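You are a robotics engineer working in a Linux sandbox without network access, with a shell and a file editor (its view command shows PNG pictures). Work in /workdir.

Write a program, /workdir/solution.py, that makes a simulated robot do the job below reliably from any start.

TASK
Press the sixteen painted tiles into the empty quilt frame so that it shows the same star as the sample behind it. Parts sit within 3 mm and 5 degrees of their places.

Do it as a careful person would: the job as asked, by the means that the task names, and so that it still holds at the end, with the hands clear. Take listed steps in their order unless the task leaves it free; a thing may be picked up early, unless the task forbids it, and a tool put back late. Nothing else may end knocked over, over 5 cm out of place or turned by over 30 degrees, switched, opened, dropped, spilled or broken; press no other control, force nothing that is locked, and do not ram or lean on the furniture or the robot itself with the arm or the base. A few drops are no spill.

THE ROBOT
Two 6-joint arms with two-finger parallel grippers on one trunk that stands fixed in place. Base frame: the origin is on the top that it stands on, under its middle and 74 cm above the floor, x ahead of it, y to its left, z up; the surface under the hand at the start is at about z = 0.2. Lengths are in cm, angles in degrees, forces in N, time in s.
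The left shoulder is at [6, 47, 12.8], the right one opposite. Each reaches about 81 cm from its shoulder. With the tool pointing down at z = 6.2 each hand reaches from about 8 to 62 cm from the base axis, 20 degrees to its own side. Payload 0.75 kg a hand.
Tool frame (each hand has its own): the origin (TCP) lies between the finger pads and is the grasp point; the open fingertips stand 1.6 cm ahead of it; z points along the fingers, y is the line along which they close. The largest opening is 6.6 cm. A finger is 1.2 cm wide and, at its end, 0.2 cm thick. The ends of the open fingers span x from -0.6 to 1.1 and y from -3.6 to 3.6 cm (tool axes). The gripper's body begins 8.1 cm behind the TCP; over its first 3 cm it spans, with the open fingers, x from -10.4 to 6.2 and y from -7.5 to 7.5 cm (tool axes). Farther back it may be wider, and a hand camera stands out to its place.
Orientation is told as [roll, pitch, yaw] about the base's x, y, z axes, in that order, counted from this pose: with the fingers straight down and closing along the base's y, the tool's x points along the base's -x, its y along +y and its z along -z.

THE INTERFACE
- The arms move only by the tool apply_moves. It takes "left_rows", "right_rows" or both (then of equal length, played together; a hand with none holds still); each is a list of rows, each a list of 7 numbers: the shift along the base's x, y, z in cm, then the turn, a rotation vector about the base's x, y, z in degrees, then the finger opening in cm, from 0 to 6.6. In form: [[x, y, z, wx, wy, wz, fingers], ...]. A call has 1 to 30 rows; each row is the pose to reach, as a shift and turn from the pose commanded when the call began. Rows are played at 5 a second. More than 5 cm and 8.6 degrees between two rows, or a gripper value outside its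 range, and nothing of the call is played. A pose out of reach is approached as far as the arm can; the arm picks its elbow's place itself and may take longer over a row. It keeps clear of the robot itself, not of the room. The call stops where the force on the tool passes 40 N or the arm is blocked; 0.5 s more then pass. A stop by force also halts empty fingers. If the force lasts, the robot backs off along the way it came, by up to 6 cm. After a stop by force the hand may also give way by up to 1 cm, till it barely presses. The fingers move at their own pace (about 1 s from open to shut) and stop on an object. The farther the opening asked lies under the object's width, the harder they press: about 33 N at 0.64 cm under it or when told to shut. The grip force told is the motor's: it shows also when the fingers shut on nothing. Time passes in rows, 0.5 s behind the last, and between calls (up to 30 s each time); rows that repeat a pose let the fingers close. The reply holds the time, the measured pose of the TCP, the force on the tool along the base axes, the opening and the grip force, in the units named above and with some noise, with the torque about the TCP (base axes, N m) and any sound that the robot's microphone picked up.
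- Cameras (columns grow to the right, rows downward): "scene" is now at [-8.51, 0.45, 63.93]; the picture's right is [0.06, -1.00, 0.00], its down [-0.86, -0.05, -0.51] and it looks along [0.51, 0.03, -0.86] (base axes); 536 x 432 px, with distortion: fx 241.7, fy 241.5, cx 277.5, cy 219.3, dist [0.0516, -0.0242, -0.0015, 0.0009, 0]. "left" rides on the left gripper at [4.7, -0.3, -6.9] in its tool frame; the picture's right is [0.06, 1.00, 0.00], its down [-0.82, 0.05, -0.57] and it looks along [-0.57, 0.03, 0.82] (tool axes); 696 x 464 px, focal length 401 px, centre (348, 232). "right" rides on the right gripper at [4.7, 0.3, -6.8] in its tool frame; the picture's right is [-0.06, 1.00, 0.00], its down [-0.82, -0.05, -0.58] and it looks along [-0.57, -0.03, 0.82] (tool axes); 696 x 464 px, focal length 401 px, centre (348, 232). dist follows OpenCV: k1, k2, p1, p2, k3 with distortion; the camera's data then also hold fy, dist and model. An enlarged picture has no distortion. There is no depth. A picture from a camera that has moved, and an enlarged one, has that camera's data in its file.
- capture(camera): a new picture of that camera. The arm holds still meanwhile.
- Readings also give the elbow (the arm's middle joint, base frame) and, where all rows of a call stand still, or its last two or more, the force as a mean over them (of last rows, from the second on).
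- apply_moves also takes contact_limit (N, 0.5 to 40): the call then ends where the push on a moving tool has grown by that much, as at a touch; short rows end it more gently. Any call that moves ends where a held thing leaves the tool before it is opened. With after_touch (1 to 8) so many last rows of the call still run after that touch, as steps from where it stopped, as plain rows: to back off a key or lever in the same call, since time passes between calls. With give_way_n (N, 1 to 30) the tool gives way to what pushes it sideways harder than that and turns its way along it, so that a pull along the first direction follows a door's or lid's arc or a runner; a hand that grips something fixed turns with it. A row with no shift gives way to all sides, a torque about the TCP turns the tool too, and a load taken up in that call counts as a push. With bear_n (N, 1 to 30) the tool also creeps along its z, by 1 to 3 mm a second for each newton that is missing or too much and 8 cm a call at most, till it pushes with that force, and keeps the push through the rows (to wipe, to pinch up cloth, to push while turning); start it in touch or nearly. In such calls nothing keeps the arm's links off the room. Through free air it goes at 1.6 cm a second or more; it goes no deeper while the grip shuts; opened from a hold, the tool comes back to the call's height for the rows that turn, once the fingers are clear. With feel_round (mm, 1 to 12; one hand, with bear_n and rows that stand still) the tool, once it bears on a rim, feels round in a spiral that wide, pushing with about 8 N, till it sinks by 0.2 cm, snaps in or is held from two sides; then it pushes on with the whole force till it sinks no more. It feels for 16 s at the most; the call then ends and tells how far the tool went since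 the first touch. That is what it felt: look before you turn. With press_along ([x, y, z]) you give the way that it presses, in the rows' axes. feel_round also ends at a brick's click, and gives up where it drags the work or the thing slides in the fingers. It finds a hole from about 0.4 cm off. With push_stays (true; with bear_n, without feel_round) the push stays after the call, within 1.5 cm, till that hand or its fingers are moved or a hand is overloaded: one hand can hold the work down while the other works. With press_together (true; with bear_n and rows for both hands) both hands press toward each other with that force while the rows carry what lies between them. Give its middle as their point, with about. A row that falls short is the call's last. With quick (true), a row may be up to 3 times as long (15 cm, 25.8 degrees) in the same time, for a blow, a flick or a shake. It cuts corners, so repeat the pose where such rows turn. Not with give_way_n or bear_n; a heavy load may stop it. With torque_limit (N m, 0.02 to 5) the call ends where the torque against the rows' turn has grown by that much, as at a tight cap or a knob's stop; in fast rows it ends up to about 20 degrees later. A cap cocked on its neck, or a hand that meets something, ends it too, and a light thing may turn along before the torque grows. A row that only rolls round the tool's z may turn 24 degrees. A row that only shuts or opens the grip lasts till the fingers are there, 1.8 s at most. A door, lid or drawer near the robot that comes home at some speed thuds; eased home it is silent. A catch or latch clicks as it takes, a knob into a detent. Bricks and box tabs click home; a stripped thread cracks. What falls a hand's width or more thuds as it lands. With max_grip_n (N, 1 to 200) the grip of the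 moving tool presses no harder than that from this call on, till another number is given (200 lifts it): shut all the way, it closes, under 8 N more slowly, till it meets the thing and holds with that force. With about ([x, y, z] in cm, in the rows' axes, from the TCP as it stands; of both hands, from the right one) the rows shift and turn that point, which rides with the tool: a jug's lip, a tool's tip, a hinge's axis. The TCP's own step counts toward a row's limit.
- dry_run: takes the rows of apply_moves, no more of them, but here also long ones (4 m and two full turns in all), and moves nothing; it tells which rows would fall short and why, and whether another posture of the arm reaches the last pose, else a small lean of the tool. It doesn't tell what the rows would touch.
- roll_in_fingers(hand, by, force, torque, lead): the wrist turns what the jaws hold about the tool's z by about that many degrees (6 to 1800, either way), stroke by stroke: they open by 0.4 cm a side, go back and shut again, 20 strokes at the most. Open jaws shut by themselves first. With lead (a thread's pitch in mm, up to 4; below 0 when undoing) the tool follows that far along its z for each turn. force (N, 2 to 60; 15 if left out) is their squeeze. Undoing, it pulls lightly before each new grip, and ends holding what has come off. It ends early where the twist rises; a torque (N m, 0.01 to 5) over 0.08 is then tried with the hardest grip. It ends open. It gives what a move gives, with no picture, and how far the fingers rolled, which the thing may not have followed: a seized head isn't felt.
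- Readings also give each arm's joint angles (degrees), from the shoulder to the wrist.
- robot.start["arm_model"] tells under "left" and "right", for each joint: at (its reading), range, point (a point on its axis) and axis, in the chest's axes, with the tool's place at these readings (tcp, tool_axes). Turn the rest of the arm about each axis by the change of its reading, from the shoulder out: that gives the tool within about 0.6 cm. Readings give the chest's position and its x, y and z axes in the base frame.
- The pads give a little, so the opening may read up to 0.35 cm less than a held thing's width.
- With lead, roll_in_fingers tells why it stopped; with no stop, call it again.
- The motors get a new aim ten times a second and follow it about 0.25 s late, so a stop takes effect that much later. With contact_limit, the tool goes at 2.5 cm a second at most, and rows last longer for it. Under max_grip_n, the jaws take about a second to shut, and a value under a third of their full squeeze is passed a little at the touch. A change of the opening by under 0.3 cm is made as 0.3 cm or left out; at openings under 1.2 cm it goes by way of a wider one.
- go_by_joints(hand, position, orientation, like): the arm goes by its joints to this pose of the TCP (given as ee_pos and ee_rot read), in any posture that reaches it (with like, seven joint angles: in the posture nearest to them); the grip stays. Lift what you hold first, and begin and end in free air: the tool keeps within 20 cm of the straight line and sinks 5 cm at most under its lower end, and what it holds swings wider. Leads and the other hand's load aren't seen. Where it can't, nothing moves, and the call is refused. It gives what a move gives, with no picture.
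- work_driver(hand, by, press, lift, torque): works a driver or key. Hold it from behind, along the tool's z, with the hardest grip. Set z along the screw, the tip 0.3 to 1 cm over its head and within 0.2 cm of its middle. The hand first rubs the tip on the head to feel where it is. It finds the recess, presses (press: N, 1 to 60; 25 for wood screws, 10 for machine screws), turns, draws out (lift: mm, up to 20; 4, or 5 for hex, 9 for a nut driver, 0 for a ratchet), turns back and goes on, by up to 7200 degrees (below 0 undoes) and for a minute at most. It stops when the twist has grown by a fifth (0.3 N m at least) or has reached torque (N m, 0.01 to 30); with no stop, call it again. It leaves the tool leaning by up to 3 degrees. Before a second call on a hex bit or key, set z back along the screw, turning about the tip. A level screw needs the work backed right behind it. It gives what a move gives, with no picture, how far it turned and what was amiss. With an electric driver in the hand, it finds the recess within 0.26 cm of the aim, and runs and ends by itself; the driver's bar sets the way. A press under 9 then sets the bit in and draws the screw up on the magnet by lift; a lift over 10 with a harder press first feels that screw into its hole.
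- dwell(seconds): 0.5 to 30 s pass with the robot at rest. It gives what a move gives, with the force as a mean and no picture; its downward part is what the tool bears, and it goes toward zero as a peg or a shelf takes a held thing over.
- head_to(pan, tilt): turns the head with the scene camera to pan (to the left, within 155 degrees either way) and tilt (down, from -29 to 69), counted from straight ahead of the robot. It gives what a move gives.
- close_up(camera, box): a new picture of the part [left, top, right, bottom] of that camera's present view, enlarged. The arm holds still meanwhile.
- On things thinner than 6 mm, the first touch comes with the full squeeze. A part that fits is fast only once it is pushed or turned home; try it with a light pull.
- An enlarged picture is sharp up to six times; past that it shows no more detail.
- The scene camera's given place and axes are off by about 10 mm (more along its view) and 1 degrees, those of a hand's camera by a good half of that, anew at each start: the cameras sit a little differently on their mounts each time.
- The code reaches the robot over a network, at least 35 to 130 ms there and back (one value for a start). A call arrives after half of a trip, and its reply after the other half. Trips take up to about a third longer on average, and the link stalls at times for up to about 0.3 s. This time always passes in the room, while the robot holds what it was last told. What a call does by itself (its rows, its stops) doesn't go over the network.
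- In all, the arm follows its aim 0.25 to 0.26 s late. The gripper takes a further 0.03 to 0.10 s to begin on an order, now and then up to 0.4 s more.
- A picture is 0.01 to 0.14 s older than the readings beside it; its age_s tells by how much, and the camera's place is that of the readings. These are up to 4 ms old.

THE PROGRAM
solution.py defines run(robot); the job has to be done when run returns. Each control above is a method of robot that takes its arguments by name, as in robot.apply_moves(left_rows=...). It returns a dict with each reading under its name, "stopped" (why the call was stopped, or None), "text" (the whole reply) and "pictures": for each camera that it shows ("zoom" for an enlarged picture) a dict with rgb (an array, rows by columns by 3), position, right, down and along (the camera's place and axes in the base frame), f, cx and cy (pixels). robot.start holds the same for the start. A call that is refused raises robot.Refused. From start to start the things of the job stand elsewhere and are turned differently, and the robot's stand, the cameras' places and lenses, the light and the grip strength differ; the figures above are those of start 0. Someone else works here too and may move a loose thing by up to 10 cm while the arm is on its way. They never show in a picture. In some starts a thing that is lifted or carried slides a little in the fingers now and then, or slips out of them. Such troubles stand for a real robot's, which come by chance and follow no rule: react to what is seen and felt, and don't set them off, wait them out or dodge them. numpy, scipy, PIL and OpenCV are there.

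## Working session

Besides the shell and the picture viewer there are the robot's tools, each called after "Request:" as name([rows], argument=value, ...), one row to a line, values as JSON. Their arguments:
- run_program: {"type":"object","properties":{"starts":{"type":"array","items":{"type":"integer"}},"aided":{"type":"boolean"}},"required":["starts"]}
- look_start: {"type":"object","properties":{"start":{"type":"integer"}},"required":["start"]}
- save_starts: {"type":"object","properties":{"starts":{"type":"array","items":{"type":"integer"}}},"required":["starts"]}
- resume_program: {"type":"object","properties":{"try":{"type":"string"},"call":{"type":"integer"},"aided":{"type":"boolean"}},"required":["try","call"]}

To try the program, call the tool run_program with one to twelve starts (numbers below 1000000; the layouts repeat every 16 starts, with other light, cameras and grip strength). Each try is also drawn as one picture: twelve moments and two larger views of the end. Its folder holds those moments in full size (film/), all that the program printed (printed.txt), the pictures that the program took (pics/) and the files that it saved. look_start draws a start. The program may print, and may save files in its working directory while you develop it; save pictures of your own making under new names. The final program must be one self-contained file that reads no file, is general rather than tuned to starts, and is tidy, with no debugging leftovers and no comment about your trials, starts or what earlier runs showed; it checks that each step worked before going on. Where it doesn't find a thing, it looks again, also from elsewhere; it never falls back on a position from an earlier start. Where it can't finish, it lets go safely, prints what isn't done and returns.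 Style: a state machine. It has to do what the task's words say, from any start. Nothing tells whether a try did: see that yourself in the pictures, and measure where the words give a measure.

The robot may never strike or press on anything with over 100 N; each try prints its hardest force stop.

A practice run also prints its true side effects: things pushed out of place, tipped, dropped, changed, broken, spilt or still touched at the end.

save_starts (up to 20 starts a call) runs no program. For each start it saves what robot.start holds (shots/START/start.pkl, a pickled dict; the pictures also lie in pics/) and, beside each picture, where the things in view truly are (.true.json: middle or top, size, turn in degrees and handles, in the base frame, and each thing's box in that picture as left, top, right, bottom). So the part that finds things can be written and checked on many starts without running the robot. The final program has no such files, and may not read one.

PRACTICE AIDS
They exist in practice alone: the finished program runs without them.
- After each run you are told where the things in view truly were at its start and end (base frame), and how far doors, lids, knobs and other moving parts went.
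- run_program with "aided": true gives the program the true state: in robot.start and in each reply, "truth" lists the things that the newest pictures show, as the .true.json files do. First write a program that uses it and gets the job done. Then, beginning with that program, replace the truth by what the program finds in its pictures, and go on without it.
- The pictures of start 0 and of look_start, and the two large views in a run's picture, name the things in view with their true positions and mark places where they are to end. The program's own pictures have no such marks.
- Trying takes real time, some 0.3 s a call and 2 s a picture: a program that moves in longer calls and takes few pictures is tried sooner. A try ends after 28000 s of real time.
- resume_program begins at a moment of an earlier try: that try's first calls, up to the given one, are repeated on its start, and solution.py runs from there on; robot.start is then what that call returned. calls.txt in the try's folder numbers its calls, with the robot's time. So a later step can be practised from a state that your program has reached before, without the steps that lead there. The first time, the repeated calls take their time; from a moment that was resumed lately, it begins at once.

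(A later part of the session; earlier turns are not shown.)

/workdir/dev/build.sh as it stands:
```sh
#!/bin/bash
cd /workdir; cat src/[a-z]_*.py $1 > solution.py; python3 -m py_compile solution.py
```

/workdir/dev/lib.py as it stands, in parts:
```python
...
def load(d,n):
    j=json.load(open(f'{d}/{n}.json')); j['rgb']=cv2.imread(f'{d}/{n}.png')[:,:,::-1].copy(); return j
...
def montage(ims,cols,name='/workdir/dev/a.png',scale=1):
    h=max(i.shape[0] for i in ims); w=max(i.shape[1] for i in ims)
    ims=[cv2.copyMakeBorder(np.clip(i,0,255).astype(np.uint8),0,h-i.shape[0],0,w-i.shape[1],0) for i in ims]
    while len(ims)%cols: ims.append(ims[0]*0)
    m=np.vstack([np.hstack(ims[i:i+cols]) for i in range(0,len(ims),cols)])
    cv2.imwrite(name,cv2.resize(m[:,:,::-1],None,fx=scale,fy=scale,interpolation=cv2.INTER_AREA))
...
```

View /workdir/runs/028_start402/film.png

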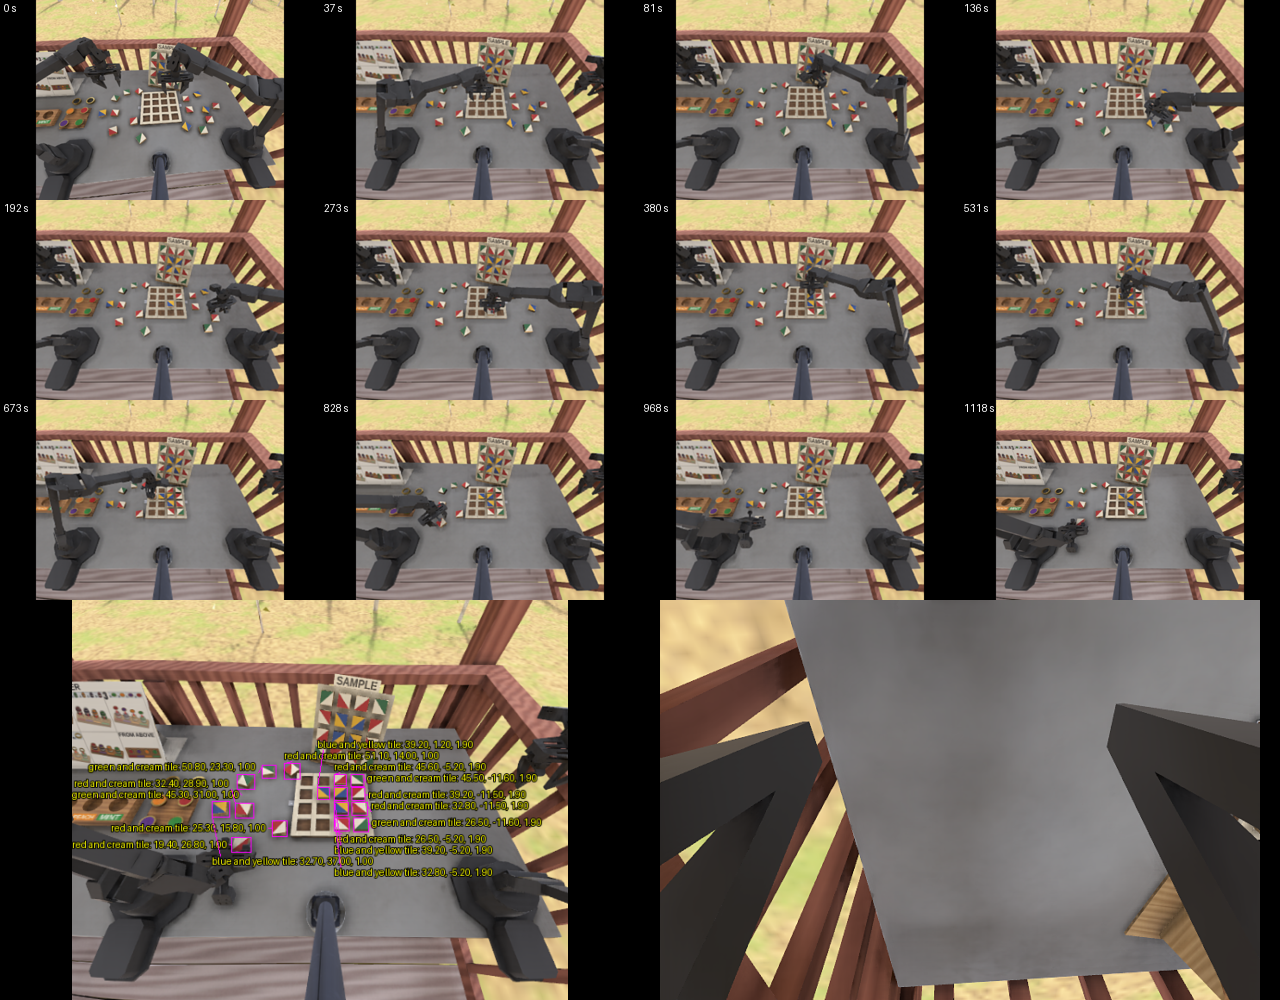

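View /workdir/runs/028_start411/film.png

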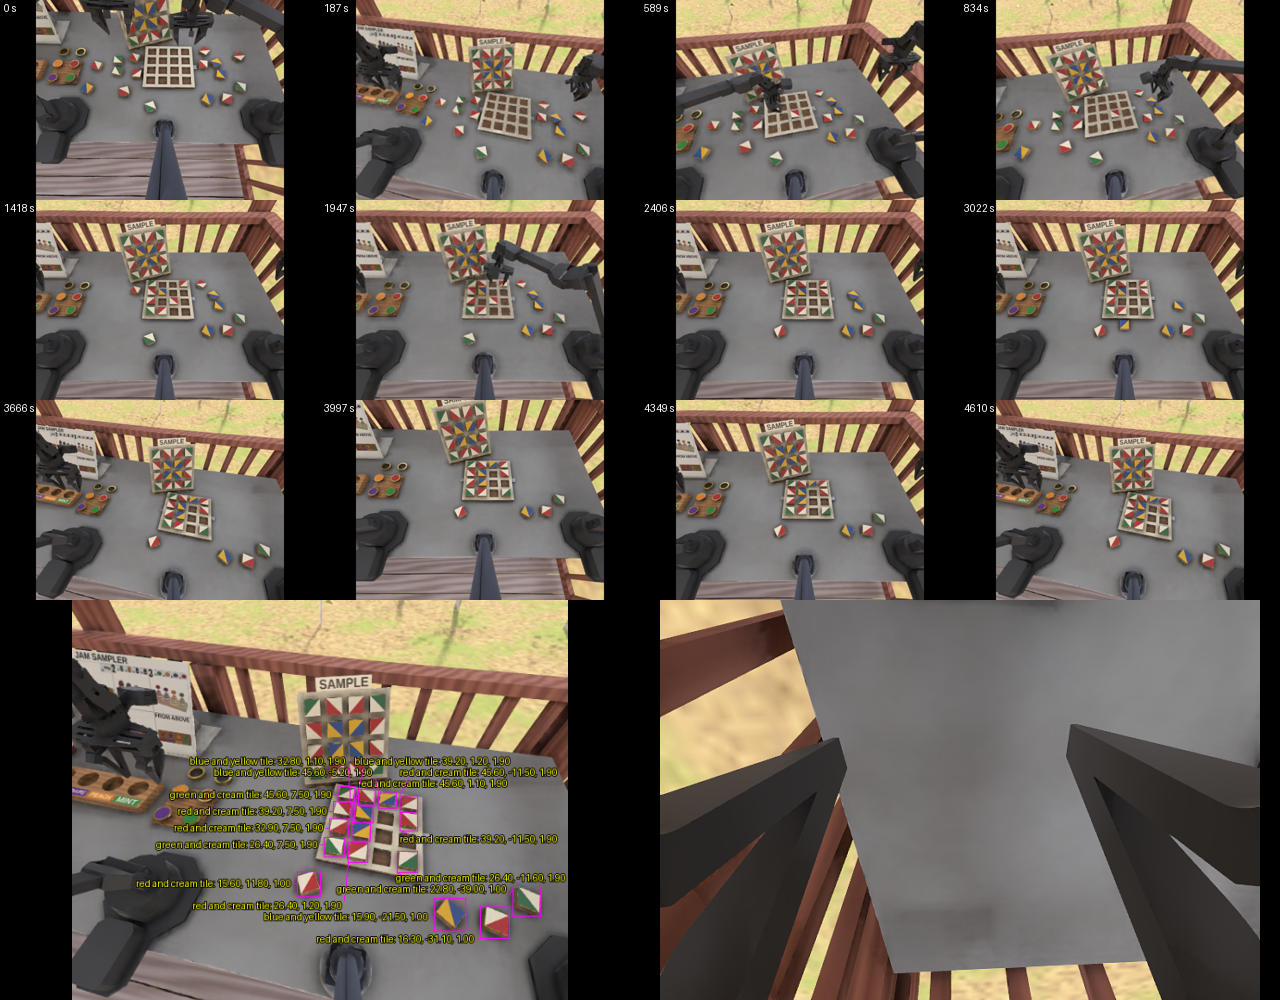

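```bash
cd /workdir; dev/build.sh dev/trace.py; cat src/b_edges.py src/c_models.py
```

```text
# ---------------------------------------------------------------- pictures and edge fitting

class View:
    """A picture without distortion and its pinhole camera."""

    def __init__(self, picture):
        self.rgb = np.asarray(picture["rgb"], np.float32)
        axes = np.array([picture["right"], picture["down"], picture["along"]], float).T
        self.pose = rigid(Rotation.from_matrix(axes).as_matrix(), picture["position"])
        self.focal = float(picture["f"])
        self.centre = np.array([picture["cx"], picture["cy"]], float) - 0.5

    def project(self, points):
        """The pixels of points given in the camera's axes."""
        return points[..., :2] / np.maximum(points[..., 2:], 0.3) * self.focal + self.centre

    def rays(self, pixels):
        flat = (np.asarray(pixels, float) - self.centre) / self.focal
        return np.concatenate([flat, np.ones_like(flat[..., :1])], axis=-1)

    def contains(self, pixels, margin=0):
        size = np.array(self.rgb.shape[1::-1])
        return ((pixels >= margin) & (pixels <= size - 1 - margin)).all(axis=-1)

    def sample(self, pixels, image=None):
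        image = self.rgb if image is None else image
        flat = np.asarray(pixels, np.float32).reshape(-1, 2)
        grid = np.resize(flat, (len(flat) // 1024 + 1, 1024, 2))
        values = cv2.remap(image, grid, None, cv2.INTER_LINEAR, borderMode=cv2.BORDER_REPLICATE)
        return values.reshape(-1, *image.shape[2:])[:len(flat)].reshape(*pixels.shape[:-1], *image.shape[2:])

    def mask(self, bodies, grow=0):
        """The pixels hidden by convex bodies, each given by its corners in the camera's axes."""
        mask = np.zeros(self.rgb.shape[:2], np.uint8)
        for corners in bodies:
            if corners[:, 2].max() > 1:
                pixels = np.clip(self.project(corners), -8000, 8000).round().astype(np.int32)
                cv2.fillConvexPoly(mask, cv2.convexHull(pixels), 1)
        return cv2.dilate(mask, np.ones((2 * grow + 1,) * 2, np.uint8)) if grow else mask

    def spots(self, points, radius):
        """The pixels within a radius of points given in the camera's axes."""
        mask = np.zeros(self.rgb.shape[:2], np.uint8)
        for point, pixel in zip(points, self.project(points)):
            if self.contains(pixel, -20):
                cv2.circle(mask, (round(pixel[0]), round(pixel[1])), round(radius * self.focal / point[2]), 1, -1)
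        return mask


@dataclass
class Edges:
    """Points on a model's edges, with each edge's direction and the way off the face it bounds."""
    points: np.ndarray
    along: np.ndarray
    outward: np.ndarray

    @staticmethod
    def of(segments, spacing):
        """Edges from (start, end, outward) triples."""
        rows = []
        for start, end, outward in segments:
            start, end = np.array(start, float), np.array(end, float)
            count = max(2, round(np.linalg.norm(end - start) / spacing))
            rows += [(start + (end - start) * (i + 0.5) / count, end - start, outward) for i in range(count)]
        points, along, outward = (np.array(column, float) for column in zip(*rows))
        return Edges(points, unit(along), unit(outward))

    def __getitem__(self, chosen):
        return Edges(self.points[chosen], self.along[chosen], self.outward[chosen])

    def __len__(self):
        return len(self.points)

    def in_picture(self, view, pose):
        """Each point's pixel, its outward normal in the picture and the pixels per cm that way."""
        pixels = view.project(apply(pose, self.points))
        along = unit(view.project(apply(pose, self.points + 0.01 * self.along)) - pixels)
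        normals = along[:, ::-1] * (-1, 1)
        scale = ((view.project(apply(pose, self.points + 0.01 * self.outward)) - pixels) * normals).sum(1) * 100
        return pixels, normals * np.sign(scale)[:, None], np.abs(scale)


def profiles(view, pixels, normals, reach):
    """The colours across edges, at half-pixel steps from -reach to reach."""
    steps = np.arange(-np.ceil(reach) - 3, np.ceil(reach) + 3.01, 0.5)
    line = pixels[:, None] + normals[:, None] * steps[None, :, None]
    along = (normals[:, ::-1] * (-1, 1))[:, None]
    return steps, sum(view.sample(line + k * along) for k in (-1.2, 0, 1.2)) / 3, line


def peaks(steps, strength, allowed):
    """The sub-pixel place and height of each row's highest allowed peak (height 0 if it has none)."""
    inner = strength[:, 1:-1]
    is_peak = (inner >= strength[:, :-2]) & (inner > strength[:, 2:]) & (allowed[:, 1:-1] > 0)
    best = np.where(is_peak, inner * allowed[:, 1:-1], -1).argmax(1)
    rows = np.arange(len(best))
    before, at, after = (strength[rows, best + k] for k in range(3))
    fraction = np.clip(0.5 * (before - after) / np.minimum(before - 2 * at + after, -1e-6), -1, 1)
    return steps[best + 1] + 0.5 * fraction, np.where(is_peak[rows, best], at, 0)


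def find_steps(view, pixels, normals, reach, hidden=None, sign=-1):
    """Where the brightness falls (or, with sign 1, rises) outward near the given pixels."""
    steps, colours, line = profiles(view, pixels, normals, reach.max())
    strength = sign * 2 * gaussian_filter1d(colours.mean(2), 1.6, axis=1, order=1)
    allowed = (np.abs(steps) <= reach[:, None]) & view.contains(line, 3)
    if hidden is not None:
        allowed &= view.sample(line, hidden) == 0
    offsets, heights = peaks(steps, strength, allowed * (1 - 0.4 * np.abs(steps) / (reach[:, None] + 1)))
    return offsets, heights > 3.5


def solve_pose(view, pose, points, targets, normals, noise, prior, spread, slack=None):
    """The pose that puts model points on their found edges, with outliers weighted down.

    The pose is drawn toward a prior pose by its spread (six numbers, in the model's axes). Each
    column of slack is a way in which the edges may be seen amiss together, in pixels.
    Returns the pose, the points' misses in pixels and the pose's covariance."""
    def misses():
        return ((view.project(apply(pose, points)) - targets) * normals).sum(1) + slack @ taken

    slack = np.zeros((len(points), 0)) if slack is None else slack
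    taken = np.zeros(slack.shape[1])
    stiffness = np.r_[spread ** -2.0, np.ones(len(taken))]
    for _ in range(6):
        seen, missed = apply(pose, points), misses()
        by_point = np.c_[normals, -(normals * seen[:, :2]).sum(1) / seen[:, 2]] * view.focal / seen[:, 2:]
        by_point = by_point @ pose[:3, :3]
        jacobian = np.c_[np.cross(points, by_point), by_point, slack]
        weights = 1 / (1 + (missed / noise) ** 2) ** 2 / (2 * noise) ** 2
        information = jacobian.T @ (jacobian * weights[:, None]) + np.diag(stiffness)
        pull = jacobian.T @ (weights * missed) + np.r_[to_vector(inverse(prior) @ pose), taken] * stiffness
        step = -np.linalg.solve(information, pull)
        pose, taken = pose @ from_vector(step[:6]), taken + step[6:]
    return pose, misses(), np.linalg.inv(information)[:6, :6]


def spread_of(turn, place):
    return np.r_[np.ones(3) * turn, np.ones(3) * place]


@dataclass
class Fit:
    """A model's pose in a camera's axes, the share of its edges that were found, and the covariance."""
    pose: np.ndarray
    support: float
    count: int = 0
    covariance: np.ndarray = field(default_factory=lambda: np.eye(6))


# ---------------------------------------------------------------- fingers, frame and tiles in a picture

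TIP_Z, TIP_FAR, TIP_NEAR, TIP_THICK = 1.64, -0.175, 0.82, 0.2
FLARE_FAR, FLARE_NEAR, FLARE_OUT = 0.174, 0.251, 0.265


def finger_section(side, opening, back):
    """The four corners of a finger's cross-section at a distance back from its tip (tool axes)."""
    inner, outer = opening / 2, opening / 2 + TIP_THICK + FLARE_OUT * back
    return np.array([[x, side * y, TIP_Z - back] for y in (inner, outer)
                     for x in (TIP_FAR - FLARE_FAR * back, TIP_NEAR + FLARE_NEAR * back)])


def finger_bodies(tool, opening):
    """Both fingers as convex bodies, in the axes in which the tool's pose is given."""
    return [apply(tool, np.r_[finger_section(side, opening, 0), finger_section(side, opening, 6.5),
                              finger_section(side, opening, 6.5) + (0.6, side * 0.6, 0)]) for side in (-1, 1)]


def finger_edges(opening):
    """The outline of both fingertips as the hand's camera sees it."""
    segments = []
    for side in (-1, 1):
        tip, low, high = (finger_section(side, opening, back) for back in (0, 0.25, 2.2))
        segments += [(tip[0] + (0.12, 0, 0), tip[1] - (0.12, 0, 0), (0, 0, 1)),
                     (low[0], high[0], (-1, 0, 0)), (low[3], high[3], (1, 0, 0))]
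    return Edges.of(segments, 0.07)


def fit_fingers(view, guess, opening):
    """The tool's pose in its own camera's axes, from the dark outline of the open fingers."""
    edges = finger_edges(opening)
    lightness = np.log(view.rgb.max(2) + 10)
    dark = np.median(lightness[view.mask(finger_bodies(guess, opening)) > 0])
    clear = np.clip((lightness - dark - 0.45) / 0.3, 0, 1).astype(np.float32)
    across, deep = np.arange(-1.3, 1.31, 0.1), np.arange(-2.4, 2.41, 0.15)
    shifts = np.array(list(itertools.product(across, across, deep)))
    _, normals, _ = edges[::3].in_picture(view, guess)
    pixels = view.project(apply(guess, edges.points[::3]) + shifts[:, None])
    scores = (view.sample(pixels + 4 * normals, clear) - view.sample(pixels - 4 * normals, clear)).mean(1)
    pose = rigid(place=shifts[scores.argmax()]) @ guess
    for reach in (7, 5, 3, 2):
        pixels, normals, _ = edges.in_picture(view, pose)
        offsets, found = find_steps(view, pixels, normals, np.full(len(edges), reach), sign=1)
        targets = pixels + normals * offsets[:, None]
        pose, misses, covariance = solve_pose(view, pose, edges.points[found], targets[found], normals[found],
                                              reach / 2, guess, spread_of(0.3 * DEG, 0.7))
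    good = int((np.abs(misses) < 1).sum())
    return Fit(pose, good / len(edges), good, covariance)


def square_edges(centre, side, outward_sign, spacing):
    """The edges of a level square, short of its corners."""
    segments = []
    for normal in SIDES:
        middle, along = centre + normal * side / 2, np.cross(UP, normal) * (side / 2 - 0.3)
        segments.append((middle - along, middle + along, normal * outward_sign))
    return Edges.of(segments, spacing)


def join_edges(parts):
    return Edges(*(np.concatenate([getattr(part, name) for part in parts])
                   for name in ("points", "along", "outward")))


FRAME_EDGES = join_edges([square_edges(np.zeros(3), FRAME_SIDE, 1, 0.3)]
                         + [square_edges(cell_centre(cell), POCKET, -1, 0.3) for cell in CELLS])


def fit_frame(view, guess, spread, reach, bodies=(), tiles=()):
    """The frame's pose in the camera's axes, from those edges of its cream top that face away.

    reach is how far off (cm) the guess may be. bodies (camera's axes) and tiles (poses in the
    frame's axes) hide parts of it."""
    pose, result = guess, Fit(guess, 0.0)
    for stage in [r for r in (2.2, 1.2, 0.6, 0.3) if r < reach * 1.5] + [0.15, 0.08]:
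        hidden = view.mask(list(bodies) + [apply(pose @ tile, tile_corners()[:4]) for tile in tiles], 4)
        away = ((inverse(pose)[:3, 3] - FRAME_EDGES.points) * FRAME_EDGES.outward).sum(1) < 0
        edges = FRAME_EDGES[away & (apply(pose, FRAME_EDGES.points)[:, 2] > 3)]
        pixels, _, _ = edges.in_picture(view, pose)
        edges = edges[view.contains(pixels, 6) & (view.sample(pixels, hidden) == 0)]
        if len(edges) < 12:
            return Fit(guess, 0.0)
        pixels, normals, scale = edges.in_picture(view, pose)
        reaches = np.clip(stage * scale, 2, 70)
        offsets, found = find_steps(view, pixels, normals, reaches, hidden)
        targets = pixels + normals * offsets[:, None]
        noise = np.maximum(reaches[found] / 3, 0.6) if stage > 0.1 else np.full(found.sum(), 0.6)
        pose, misses, covariance = solve_pose(view, pose, edges.points[found], targets[found], normals[found],
                                              noise, guess, spread)
        good = int((np.abs(misses) < 1).sum())
        result = Fit(pose, good / len(edges), good, covariance)
    return result
```

Request:
run_program(starts=[402,411])

```text
start 402: the program ran to its end; ended at 964 s after 560 calls; force stops 0; side effects: none; picture: runs/029_start402/film.png
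truly, at the start (base frame, cm): green and cream tile middle [13.7, 10.6, 1.0], turned -143.0 degrees; green and cream tile middle [16.0, -27.7, 1.0], turned -179.0 degrees; green and cream tile middle [50.8, 23.3, 1.0], turned 104.0 degrees; green and cream tile middle [45.3, 31.0, 1.0], turned 71.0 degrees; red and cream tile middle [22.7, -33.9, 1.0], turned 177.0 degrees; red and cream tile middle [41.1, -22.0, 1.0], turned -1.0 degrees; red and cream tile middle [19.6, 27.6, 1.0], turned -74.0 degrees; red and cream tile middle [25.3, 15.8, 1.0], turned -171.0 degrees; red and cream tile middle [32.4, 28.9, 1.0], turned -97.0 degrees; red and cream tile middle [51.1, 14.0, 1.0], turned -132.0 degrees; red and cream tile middle [33.1, -42.1, 1.0], turned 168.0 degrees; red and cream tile middle [31.3, -22.5, 1.0], turned -90.0 degrees; blue and yellow tile middle [30.4, -33.9, 1.0], turned 66.0 degrees; blue and yellow tile middle [32.7, 37.0, 1.0], turned -80.0 degrees; blue and yellow tile middle [44.9, -31.7, 1.0], turned 109.0 degrees; blue and yellow tile middle [18.8, -17.9, 1.0], turned 48.0 degrees
truly, at the end (base frame, cm): green and cream tile middle [45.6, -11.5, 1.9], turned 90.0 degrees; green and cream tile middle [26.5, -11.5, 1.9], turned 0.0 degrees; green and cream tile middle [26.5, 7.5, 1.9], turned -90.0 degrees; green and cream tile middle [45.6, 7.5, 1.9], turned -180.0 degrees; red and cream tile middle [39.2, -11.5, 1.9], turned -180.0 degrees; red and cream tile middle [32.8, -11.5, 1.9], turned -90.0 degrees; red and cream tile middle [39.2, 7.5, 1.9], turned 90.0 degrees; red and cream tile middle [45.6, 1.2, 1.9], turned -90.0 degrees; red and cream tile middle [32.8, 7.5, 1.9], turned 0.0 degrees; red and cream tile middle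 [26.5, 1.2, 1.9], turned -180.0 degrees; red and cream tile middle [26.4, -5.2, 1.9], turned 90.0 degrees; red and cream tile middle [45.6, -5.2, 1.9], turned 0.0 degrees; blue and yellow tile middle [32.8, 1.2, 1.9], turned 180.0 degrees; blue and yellow tile middle [39.2, 1.2, 1.9], turned 90.0 degrees; blue and yellow tile middle [39.2, -5.2, 1.9], turned 0.0 degrees; blue and yellow tile middle [32.8, -5.2, 1.9], turned -90.0 degrees
All sixteen tiles are home and match the sample.

start 411: the program ran to its end; ended at 4568 s after 1627 calls; force stops 0; side effects: none; picture: runs/029_start411/film.png
truly, at the start (base frame, cm): green and cream tile middle [11.5, 7.0, 1.0], turned -68.0 degrees; green and cream tile middle [22.8, -39.0, 1.0], turned -106.0 degrees; green and cream tile middle [39.5, 26.4, 1.0], turned 91.0 degrees; green and cream tile middle [32.0, 25.8, 1.0], turned 76.0 degrees; red and cream tile middle [16.3, -31.1, 1.0], turned -14.0 degrees; red and cream tile middle [46.4, -23.0, 1.0], turned 143.0 degrees; red and cream tile middle [19.7, 20.7, 1.0], turned -72.0 degrees; red and cream tile middle [30.6, 15.3, 1.0], turned 175.0 degrees; red and cream tile middle [35.2, 37.6, 1.0], turned -105.0 degrees; red and cream tile middle [41.3, 17.3, 1.0], turned -106.0 degrees; red and cream tile middle [42.6, -42.0, 1.0], turned 140.0 degrees; red and cream tile middle [37.1, -21.3, 1.0], turned -97.0 degrees; blue and yellow tile middle [30.5, -30.1, 1.0], turned 76.0 degrees; blue and yellow tile middle [21.2, 39.7, 1.0], turned -118.0 degrees; blue and yellow tile middle [37.9, -28.5, 1.0], turned -63.0 degrees; blue and yellow tile middle [15.9, -21.5, 1.0], turned 55.0 degrees
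truly, at the end (base frame, cm): green and cream tile middle [26.5, -11.6, 1.9], turned 0.0 degrees; green and cream tile middle [22.8, -39.0, 1.0], turned -106.0 degrees; green and cream tile middle [45.6, 7.5, 1.9], turned 180.0 degrees; green and cream tile middle [26.5, 7.5, 1.9], turned -90.0 degrees; red and cream tile middle [16.3, -31.1, 1.0], turned -14.0 degrees; red and cream tile middle [39.2, -11.5, 1.9], turned -90.0 degrees; red and cream tile middle [26.5, 1.1, 1.9], turned 180.0 degrees; red and cream tile middle [32.8, 7.5, 1.9], turned 0.0 degrees; red and cream tile middle [39.2, 7.5, 1.9], turned 90.0 degrees; red and cream tile middle [45.6, 1.1, 1.9], turned -90.0 degrees; red and cream tile middle [15.6, 11.9, 1.0], turned 31.0 degrees; red and cream tile middle [45.6, -11.6, 1.9], turned -180.0 degrees; blue and yellow tile middle [30.5, -30.1, 1.0], turned 76.0 degrees; blue and yellow tile middle [39.2, -5.2, 1.9], turned 0.0 degrees; blue and yellow tile middle [39.2, 1.1, 1.9], turned 90.0 degrees; blue and yellow tile middle [15.9, -21.5, 1.0], turned 55.0 degrees
Not done: no tile is home in row 1 column 3, row 1 column 4, row 3 column 2, row 3 column 3 (counted from the far left).
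```

```bash
cd /workdir; head -150 runs/029_start411/trace.txt | cut -c1-170; cat dev/lib.py
```

```text
SURVEY t=0 call=0
     miss [-0.14 -0.01  0.72] 17
  filled 0 rechecked set() strays []
  loose 16 g(35,26,1.9|1.0) r(20,-31,1.9|1.0) r(23,21,1.9|1.0) g(15,7,1.9|1.0) g(43,27,1.9|1.0) r(39,38,1.9|1.0) r(45,17,1.9|1.0) b(25,40,1.9|1.0) g(26,-39,1.9|0.9) r(34,
CALIBRATE t=10 call=8
     miss [ 0.13  0.43 -0.94] 18
  frame True 0.09 45 [ 0.87  0.74  2.74  0.52 -0.47  0.1 ]
  frame True 0.99 396 [ 0.11  0.09  0.03 -0.03  0.09 -0.05]
  frame True 1.0 484 [-0.02  0.05 -0.01  0.04  0.08 -0.04]
  friction [0.21 0.94 0.43 0.24 0.06 0.22] offsets [ 1.36 -0.38  0.1  -2.12  2.45  0.37]
CALIBRATE t=38 call=21
     miss [-0.04 -0.26  0.84] 21
     miss [-0.05 -0.25 -0.85] 17
  frame True 0.3 148 [ 0.55  3.4  -2.21  0.66  0.46 -0.41]
  frame True 0.7 338 [-0.25 -0.02 -0.05 -0.04 -0.03  0.08]
  frame True 0.86 354 [ 0.06  0.02 -0.01 -0.05  0.09 -0.07]
  friction [0.37 1.1  0.66 0.19 0.06 0.13] offsets [ 0.94  0.47 -0.57 -2.13 -2.27 -2.07]
PLAN t=71 call=35
  job right red [ 45.83 -42.14   1.9 ] slope 0  -> (3, 2) lean 0 effort 0.0+0.0 cpu 0.5
APPROACH t=71 call=35
  tiles 1
SURVEY t=76 call=37
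     miss [ 0.8  -0.01  0.61] 27
  filled 0 rechecked set() strays [array([ 43.37, -40.15]), array([ 47.14, -41.87])]
  loose 15 g(15,7,1.9|1.0) g(35,26,1.9|1.0) r(20,-31,1.9|1.0) r(23,21,1.9|1.0) g(43,27,1.9|1.0) r(45,17,1.9|1.0) r(39,38,1.9|1.0) b(25,40,1.9|1.0) g(26,-39,1.9|1.0) r(34,
PLAN t=86 call=44
INSPECT t=86 call=44
     miss [-0.65  0.17 -0.11] 11
  stray [ 43.37 -40.15   1.9 ] -> None
INSPECT t=93 call=47
  stray [ 43.37 -40.15   1.9 ] -> None
INSPECT t=101 call=49
  stray [ 43.37 -40.15   1.9 ] -> None
INSPECT t=107 call=51
  stray [ 43.37 -40.15   1.9 ] -> None
PLAN t=112 call=53
INSPECT t=112 call=53
     miss [-0.5  -0.16  0.03] 21
  stray [ 47.14 -41.87   1.9 ] -> None
PLAN t=119 call=55
  job right red [ 19.58 -31.09   1.91] slope 0  -> (2, 3) lean 0 effort 0.0+0.0 cpu 0.5
APPROACH t=119 call=55
     miss [ 0.29 -0.44  0.32] 28
  tiles 1
SURVEY t=129 call=58
  filled 0 rechecked set() strays [array([ 18.58, -31.61]), array([ 43.35, -40.06]), array([ 47.11, -41.95]), array([ 18.72, -28.04])]
  loose 14 g(15,7,1.9|1.0) g(35,26,1.9|1.0) g(43,27,1.9|1.0) b(19,-21,1.9|0.9) b(25,40,1.9|0.9) g(26,-39,1.9|0.9) r(34,15,1.9|0.9) r(23,21,1.9|0.9) r(45,17,1.9|0.9) r(40,
PLAN t=140 call=65
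INSPECT t=140 call=65
  stray [ 18.58 -31.61   1.9 ] -> None
PLAN t=152 call=68
INSPECT t=152 call=68
  stray [ 43.35 -40.06   1.9 ] -> None
INSPECT t=165 call=71
  stray [ 43.35 -40.06   1.9 ] -> None
INSPECT t=174 call=73
  stray [ 43.35 -40.06   1.9 ] -> None
INSPECT t=180 call=75
  stray [ 43.35 -40.06   1.9 ] -> None
PLAN t=189 call=77
INSPECT t=189 call=77
  stray [ 47.11 -41.95   1.9 ] -> None
PLAN t=193 call=79
INSPECT t=193 call=79
     miss [-0.21 -0.25  0.5 ] 15
  stray [ 18.72 -28.04   1.9 ] -> None
PLAN t=199 call=81
  job right red [ 40.43 -21.28   1.92] slope 0  -> (2, 3) lean 0 effort 0.0+0.0 cpu 0.5
APPROACH t=199 call=81
     miss [ 0.17 -0.07 -0.51] 24
  tiles 1
SURVEY t=208 call=83
     miss [0.35 0.13 0.5 ] 18
  filled 0 rechecked set() strays [array([ 18.59, -31.62]), array([ 43.39, -40.04]), array([ 39.68, -20.34]), array([ 47.12, -41.86])]
  loose 13 g(15,7,1.9|1.0) g(35,26,1.9|1.0) r(23,21,1.9|1.0) g(43,27,1.9|1.0) b(25,40,1.9|1.0) r(45,17,1.9|1.0) r(39,38,1.9|0.9) r(34,15,1.9|0.9) g(26,-39,1.9|0.9) b(34,-
PLAN t=216 call=90
INSPECT t=216 call=90
  stray [ 18.59 -31.62   1.9 ] -> None
PLAN t=224 call=93
INSPECT t=224 call=93
  stray [ 43.39 -40.04   1.9 ] -> None
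INSPECT t=232 call=95
  stray [ 43.39 -40.04   1.9 ] -> None
INSPECT t=238 call=97
  stray [ 43.39 -40.04   1.9 ] -> None
INSPECT t=244 call=99
  stray [ 43.39 -40.04   1.9 ] -> None
PLAN t=257 call=102
INSPECT t=257 call=102
  stray [ 39.68 -20.34   1.9 ] -> red [ 43.15 -22.93   2.16] slope 1 low 0.24 sup 0.92
PLAN t=265 call=104
INSPECT t=265 call=104
  stray [ 47.12 -41.86   1.9 ] -> None
PLAN t=270 call=106
  job right red [ 43.15 -22.93   2.16] slope 1  -> (2, 3) lean 0 effort 0.0+0.0 cpu 0.5
APPROACH t=270 call=106
  tiles 1 0.98 [ 0.06 -0.12  0.12  0.12 -0.03 -0.15] z=2.01
GRIP t=276 call=109
  tiles 1 0.99 [ 0.27  0.32  0.12  0.04  0.02 -0.07] z=1.94
CARRY t=285 call=115
  held True [1.15 0.38 0.22 0.02 0.11 0.05] 4.48
  frame True 0.92 105 [ 0.    0.15  0.02  0.03  0.05 -0.02]
INSERT t=293 call=118
     [-5.81 -6.08  0.22  0.13 -0.16  0.68]
     [-7.26 -6.83 -0.05  0.6  -0.69  1.27]
     [-6.34 -6.37 -0.13  0.25 -0.18  0.99]
     [-6.31 -6.38  0.01  0.16 -0.23  0.05]
     [-7.22 -7.16  0.36 -0.01 -0.03  0.01]
     [-0.52 -1.06  0.26  0.03 -0.02 -0.56]
     [-0.1  -0.58  0.24  0.06 -0.04 -0.64]
RELEASE t=306 call=125
  frame True 0.94 138 [ 0.04 -0.02  0.05 -0.    0.01  0.02]
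  tiles 2 0.98 [ 0.07  0.01 -0.08  0.01 -0.05 -0.02] z=2.77
  lies [ 0.07  0.01 -0.08  0.01 -0.05 -0.02]
PRESS t=310 call=129
     press 0.04 [1.2, -0.1, 13.7]
     press 0.05 [-4.8, -7.6, 15.4]
     press 0.03 [-0.7, -0.9, 20.3]
PLAN t=321 call=136
  job right blue [ 33.78 -30.14   1.9 ] slope 0  -> (2, 2) lean 0 effort 0.0+0.0 cpu 0.5
APPROACH t=321 call=136
  tiles 1 0.99 [  -0.03   -0.18 -139.26   -1.78    0.54    0.05] z=1.95
   DRY right hand would fall short: row 1 (row 1: joint 6 at its end (1 is at the shoulder); short by 0.4 cm and 9.0 degrees; another posture of the arm reac
PLAN t=331 call=140
  job right blue [ 41.21 -28.48   1.92] slope 0  -> (2, 2) lean 0 effort 0.0+0.1 cpu 0.4
APPROACH t=331 call=140
  tiles 0
SURVEY t=335 call=142
     miss [ 0.4  -0.05  0.43] 14
  filled 1 rechecked set() strays [array([ 40.66, -28.23]), array([ 18.04, -30.78]), array([ 41.58, -10.94]), array([ 38.63, -20.48]), array([ 43.34, -40.02]), array([ 47
  loose 11 g(15,7,1.9|1.0) g(35,26,1.9|1.0) r(23,21,1.9|1.0) g(43,27,1.9|1.0) b(25,40,1.9|1.0) r(45,17,1.9|1.0) r(39,38,1.9|0.9) g(26,-39,1.9|0.9) r(34,15,1.9|0.9) b(19,-
PLAN t=340 call=148
INSPECT t=340 call=148
  stray [ 40.66 -28.23   1.9 ] -> None
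PLAN t=345 call=150
INSPECT t=345 call=150
  stray [ 18.04 -30.78   1.9 ] -> None
INSPECT t=356 call=153
  stray [ 18.04 -30.78   1.9 ] -> None
INSPECT t=360 call=155
  stray [ 18.04 -30.78   1.9 ] -> None
PLAN t=365 call=157
INSPECT t=365 call=157
     miss [ 0.18  0.29 -0.77] 27
  frame True 0.64 149 [-0.18  0.07 -0.01 -0.02 -0.01  0.02]
  stray [ 41.58 -10.94   1.9 ] -> None
PLAN t=373 call=159
INSPECT t=373 call=159
  stray [ 38.63 -20.48   1.9 ] -> red [ 33.9  -21.29   2.11] slope 1 low 0.17 sup 0.98
PLAN t=378 call=161
import glob,json,pickle,sys,os,time
_src=''.join(open(f).read() for f in sorted(glob.glob('/workdir/src/[a-z]_*.py')))
open('/tmp/_core.py','w').write(_src)
exec(compile(_src,'/tmp/_core.py','exec'))
np.set_printoptions(precision=2,suppress=True,linewidth=200)
def load(d,n):
    j=json.load(open(f'{d}/{n}.json')); j['rgb']=cv2.imread(f'{d}/{n}.png')[:,:,::-1].copy(); return j
def readpose(r,h): return rigid(Rotation.from_euler('xyz',r[h+'_ee_rot'],degrees=True).as_matrix()@TOOL_DOWN,r[h+'_ee_pos'])
def shot(s): return pickle.load(open(f'/workdir/shots/{s}/start.pkl','rb'))
def montage(ims,cols,name='/workdir/dev/a.png',scale=1):
    h=max(i.shape[0] for i in ims); w=max(i.shape[1] for i in ims)
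    ims=[cv2.copyMakeBorder(np.clip(i,0,255).astype(np.uint8),0,h-i.shape[0],0,w-i.shape[1],0) for i in ims]
    while len(ims)%cols: ims.append(ims[0]*0)
    m=np.vstack([np.hstack(ims[i:i+cols]) for i in range(0,len(ims),cols)])
    cv2.imwrite(name,cv2.resize(m[:,:,::-1],None,fx=scale,fy=scale,interpolation=cv2.INTER_AREA))
def dots(im,px,col=(255,0,255),r=1):
    for p in px:
        if abs(p).max()<5000: cv2.circle(im,tuple(int(round(v)) for v in p),r,col,-1)
def records(d):
    cache=f'/tmp/idx_{os.path.basename(d)}.pkl'
    if os.path.exists(cache): idx=pickle.load(open(cache,'rb'))
    else:
        idx={int(cv2.imread(f).astype(np.int64).sum()):os.path.basename(f)[:-4] for f in glob.glob(d+'/pics/*t.png')}; pickle.dump(idx,open(cache,'wb'))
    f=open(d+'/fits.pkl','rb'); out=[]
    while True:
        try: r=pickle.load(f)
        except EOFError: return out
        r['name']=idx.get(r['sum']); r['dir']=d; out.append(r)
def view_of(r): return View(load(r['dir']+'/pics',r['name']))
U=spread_of(DEG,1)
import re
def surveys(d):
    n=sorted((x[:-4] for x in os.listdir(d+'/pics') if x.endswith('png') and ('zoom' in x or 'scene' in x)),key=lambda x:int(x.split('_')[0]))[1:]
    out=[]
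    for x in n:
        if 'scene' in x: out.append([])
        else: out[-1].append(x)
    return out
def draw(im,v,cam,t,col=(255,0,255)):
    px=v.project(apply(inverse(cam)@t.pose,tile_corners())).round().astype(np.int32)
    cv2.polylines(im,[px[4:]],True,(0,255,255),1)
    for i in range(4): cv2.line(im,tuple(px[i]),tuple(px[i+4]),(0,255,255),1)
    cv2.polylines(im,[px[:4]],True,col,1)
def surprise_of(r,without=True):
    v=view_of(r); T=Table(); T.frame=r['frame']; T.pattern=r['pattern']; T.filled=r['filled']; T.loose=[Tile(c,p) for c,p in r['loose']]
    me=None
    if r['state']!='inspect': me=min(T.loose,key=lambda t:np.linalg.norm(t.pose-r['tile'][1]))
    return v,T,me,Surprise(v,r['camera'],T.frame,T.tiles(me),v.mask(finger_bodies(r['tic'],r['width']),3))
def show(su):
    m=su.maps; o=np.zeros((*m.shape[:2],3),np.uint8)+60
    for k,c in enumerate([(255,0,0),(0,200,0),(0,0,255),(255,255,0),(255,0,255),(255,255,255)]): o[m[...,k]>.5]=c; o[(m[...,k]==0)&(m.min(-1)<0)]=np.array(c)//3
    return o
```

```bash
cd /workdir; sed -n '425,560p' runs/028_start402/calls.txt | awk '{printf "%s:%s:%s ",$1,$2,substr($4,1,5)}'; echo; python3 - <<'E'
exec(open('/workdir/dev/lib.py').read())
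d='runs/028_start402/pics'
n=sorted((x[:-4] for x in os.listdir(d) if x.endswith('png')),key=lambda x:int(x.split('_')[0]))
for x in n:
    k=int(x.split('_')[0])
    if k>470:
        j=json.load(open(f'{d}/{x}.json')); print(x,np.array(j['position']),np.array(j['along']),np.array(j['right']))
E
```

```text
425:734.0:apply 426:735.8:apply 427:738.4:apply 428:740.5:apply 429:741.9:apply 430:743.9:apply 431:745.6:apply 432:747.0:apply 433:747.1:captu 434:749.1:apply 435:750.3:apply 436:751.4:apply 437:753.2:apply 438:754.4:apply 439:755.3:apply 440:757.7:apply 441:759.1:apply 442:761.0:apply 443:762.4:apply 444:764.2:apply 445:764.2:captu 446:766.0:apply 447:767.2:apply 448:768.4:apply 449:770.1:apply 450:771.1:apply 451:772.1:apply 452:774.5:apply 453:775.8:apply 454:777.8:apply 455:779.2:apply 456:780.7:apply 457:780.8:captu 458:782.6:apply 459:783.8:apply 460:784.9:apply 461:786.7:apply 462:787.7:apply 463:788.6:apply 464:791.0:apply 465:792.4:apply 466:794.3:apply 467:795.7:apply 468:797.5:apply 469:797.5:captu 470:804.0:apply 471:804.1:captu 472:806.3:apply 473:808.1:apply 474:809.4:apply 475:810.4:apply 476:812.4:apply 477:812.4:captu 478:819.5:apply 479:823.7:apply 480:823.7:captu 481:823.9:dry_r 482:825.3:apply 483:827.0:apply 484:827.1:captu 485:828.4:apply 486:830.1:apply 487:831.6:apply 488:833.8:apply 489:840.4:apply 490:844.9:apply 491:845.0:captu 492:846.8:apply 493:848.0:apply 494:849.1:apply 495:850.9:apply 496:852.1:apply 497:853.0:apply 498:855.4:apply 499:858.0:apply 500:859.3:apply 501:860.7:apply 502:862.6:apply 503:864.2:apply 504:865.6:apply 505:865.6:captu 506:867.7:apply 507:868.8:apply 508:870.0:apply 509:871.6:apply 510:872.7:apply 511:873.7:apply 512:876.1:apply 513:877.4:apply 514:879.4:apply 515:881.0:apply 516:882.8:apply 517:882.8:captu 518:884.6:apply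 519:886.6:apply 520:887.8:apply 521:888.7:apply 522:891.1:apply 523:893.0:apply 524:894.4:apply 525:897.0:apply 526:899.5:apply 527:900.9:apply 528:902.9:apply 529:904.5:apply 530:905.8:apply 531:905.9:captu 532:907.7:apply 533:908.9:apply 534:910.8:apply 535:912.0:apply 536:913.0:apply 537:915.3:apply 538:916.7:apply 539:918.7:apply 540:920.0:apply 541:921.8:apply 542:921.9:captu 543:923.7:apply 544:924.9:apply 545:926.8:apply 546:927.8:apply 547:928.8:apply 548:931.1:apply 549:932.5:apply 550:934.5:apply 551:936.0:apply 552:937.8:apply 553:937.9:captu 554:941.5:apply 555:941.6:captu 556:943.8:apply 557:945.5:apply 558:946.9:apply 559:949.0:apply 560:950.4:apply 
482_left [32.3   7.72 13.14] [ 0.67  0.01 -0.74] [0.03 1.   0.04]
494_left [30.77  7.99 11.47] [ 0.85 -0.04 -0.52] [0.04 1.   0.  ]
506_left [30.83  8.09 11.53] [ 0.85 -0.04 -0.53] [0.05 1.   0.01]
519_left [30.69  8.16 11.33] [ 0.85 -0.03 -0.52] [ 0.04  1.   -0.  ]
521_left [24.75 31.6  10.83] [-0.69 -0.57 -0.45] [ 0.67 -0.74 -0.09]
527_left [24.93 31.42  9.51] [-0.68 -0.56 -0.46] [ 0.65 -0.76 -0.04]
530_left [16.9  23.55 13.99] [ 0.41  0.45 -0.79] [-0.68  0.73  0.06]
534_left [16.36 23.48 11.4 ] [ 0.44  0.43 -0.79] [-0.68  0.73  0.02]
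542_left [41.75  7.16 13.26] [-0.57  0.09 -0.82] [-0.03 -1.   -0.09]
556_left [41.15  7.21 14.17] [-0.53  0.08 -0.84] [-0.04 -1.   -0.07]
569_left [40.84  7.46 14.38] [-0.48  0.05 -0.87] [-0.05 -1.   -0.04]
583_left [40.61  7.73 14.63] [-0.43  0.04 -0.9 ] [-0.03 -1.   -0.03]
595_left [39.18  7.84 14.59] [-0.28  0.02 -0.96] [-0.05 -1.   -0.01]
606_left [38.38  7.63 14.78] [-0.23  0.01 -0.97] [-0.05 -1.    0.  ]
608_left [20.34 26.7  15.69] [-0.09  0.01 -1.  ] [-0.03 -1.   -0.01]
614_left [19.96 26.2  14.88] [-0.06  0.01 -1.  ] [-0.03 -1.   -0.01]
620_left [19.77 26.31 14.7 ] [-0.04  0.01 -1.  ] [-0.04 -1.   -0.  ]
627_left [19.65 26.28 14.68] [-0.02 -0.   -1.  ] [-0.03 -1.    0.  ]
632_left [19.36 26.24 14.72] [-0.    0.01 -1.  ] [-0.03 -1.   -0.01]
638_left [19.24 26.18 14.76] [ 0.02  0.01 -1.  ] [-0.03 -1.   -0.01]
644_left [19.08 25.94 14.79] [ 0.04  0.01 -1.  ] [-0.04 -1.   -0.01]
650_left [18.79 26.16 14.81] [ 0.06 -0.   -1.  ] [-0.03 -1.   -0.  ]
656_left [18.72 25.95 14.77] [ 0.08  0.02 -1.  ] [-0.04 -1.   -0.02]
662_left [18.57 25.81 14.7 ] [ 0.08  0.01 -1.  ] [-0.04 -1.   -0.02]
669_left [18.52 25.93 14.66] [ 0.09  0.02 -1.  ] [-0.04 -1.   -0.02]
675_left [18.43 25.96 14.67] [ 0.1   0.   -0.99] [-0.03 -1.   -0.01]
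681_left [18.41 26.01 14.67] [ 0.11  0.01 -0.99] [-0.03 -1.   -0.01]
687_left [18.33 25.75 14.71] [ 0.12  0.02 -0.99] [-0.03 -1.   -0.02]
693_left [18.15 25.76 14.66] [ 0.14  0.01 -0.99] [-0.04 -1.   -0.02]
699_left [18.03 25.67 14.64] [ 0.15  0.02 -0.99] [-0.03 -1.   -0.03]
706_left [17.93 25.77 14.65] [ 0.16  0.02 -0.99] [-0.03 -1.   -0.02]
712_left [17.78 25.72 14.64] [ 0.17  0.01 -0.98] [-0.04 -1.   -0.02]
719_left [17.93 25.78 14.53] [ 0.17  0.02 -0.99] [-0.03 -1.   -0.03]
725_left [17.81 25.76 14.61] [ 0.18  0.01 -0.98] [-0.03 -1.   -0.02]
```

```bash
cd /workdir; python3 - <<'E'
exec(open('/workdir/dev/lib.py').read())
d='runs/028_start402/pics'
n=sorted((x[:-4] for x in os.listdir(d) if x.endswith('left.png')),key=lambda x:int(x.split('_')[0]))
print(n)
for x in n[:22]:
    j=json.load(open(f'{d}/{x}.json')); print(x,np.array(j['position']),np.array(j['along']),np.array(j['right']))
ims=[]
for x in n[1:21]:
    im=load(d,x)['rgb']; cv2.putText(im,x,(10,40),0,1.3,(255,0,255),3); ims.append(im)
montage(ims,4,scale=.55)
E
```

```text
['000_left', '012_left', '022_left', '026_left', '029_left', '031_left', '034_left', '364_left', '373_left', '376_left', '380_left', '388_left', '402_left', '418_left', '434_left', '436_left', '442_left', '444_left', '448_left', '454_left', '467_left', '482_left', '494_left', '506_left', '519_left', '521_left', '527_left', '530_left', '534_left', '542_left', '556_left', '569_left', '583_left', '595_left', '606_left', '608_left', '614_left', '620_left', '627_left', '632_left', '638_left', '644_left', '650_left', '656_left', '662_left', '669_left', '675_left', '681_left', '687_left', '693_left', '699_left', '706_left', '712_left', '719_left', '725_left']
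000_left [30.36 22.51 32.09] [ 0.56  0.04 -0.83] [-0.06  1.    0.01]
012_left [28.57 11.37 22.59] [ 0.34 -0.45 -0.83] [0.8  0.59 0.  ]
022_left [44.35 12.35 17.87] [-0.33 -0.45 -0.83] [ 0.84 -0.54 -0.04]
026_left [25.21  1.13 18.88] [ 0.59  0.15 -0.8 ] [-0.11  0.99  0.11]
029_left [39.08 12.93 21.  ] [-0.   -0.52 -0.86] [ 1.    0.03 -0.02]
031_left [27.7   5.88 20.92] [ 0.54 -0.2  -0.82] [0.47 0.88 0.09]
034_left [32.99  9.46 17.91] [ 0.31 -0.44 -0.84] [0.85 0.53 0.03]
364_left [28.59 29.2  13.99] [-0.57 -0.08 -0.82] [ 0.25 -0.97 -0.08]
373_left [14.49 28.14 19.67] [ 0.6   0.05 -0.8 ] [0.02 1.   0.07]
376_left [24.45 28.87 14.68] [-0.55 -0.05 -0.83] [ 0.23 -0.97 -0.1 ]
380_left [24.4  28.95 11.85] [-0.54 -0.1  -0.84] [ 0.24 -0.97 -0.04]
388_left [37.3  11.56 13.32] [-0.01 -0.5  -0.86] [ 1.   -0.03  0.01]
402_left [37.45 11.73 14.1 ] [ 0.01 -0.52 -0.85] [ 1.   -0.04  0.03]
418_left [37.15 12.01 13.78] [ 0.02 -0.55 -0.83] [ 1.   -0.04  0.04]
434_left [37.22 12.33 13.36] [ 0.03 -0.58 -0.81] [ 1.   -0.02  0.06]
436_left [24.53 26.76 13.31] [-0.66  0.03 -0.75] [-0.03 -1.   -0.01]
442_left [24.45 26.44 12.08] [-0.63  0.01 -0.77] [-0.04 -1.    0.02]
444_left [19.64 30.57 14.5 ] [ 0.   -0.52 -0.85] [ 1.   -0.04  0.02]
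448_left [19.78 30.86 11.82] [-0.01 -0.53 -0.85] [ 1.   -0.05  0.02]
454_left [32.94  7.44 13.16] [ 0.58  0.05 -0.81] [0.03 1.   0.08]
467_left [32.99  7.65 13.65] [ 0.58  0.01 -0.81] [0.03 1.   0.04]
482_left [32.3   7.72 13.14] [ 0.67  0.01 -0.74] [0.03 1.   0.04]
```

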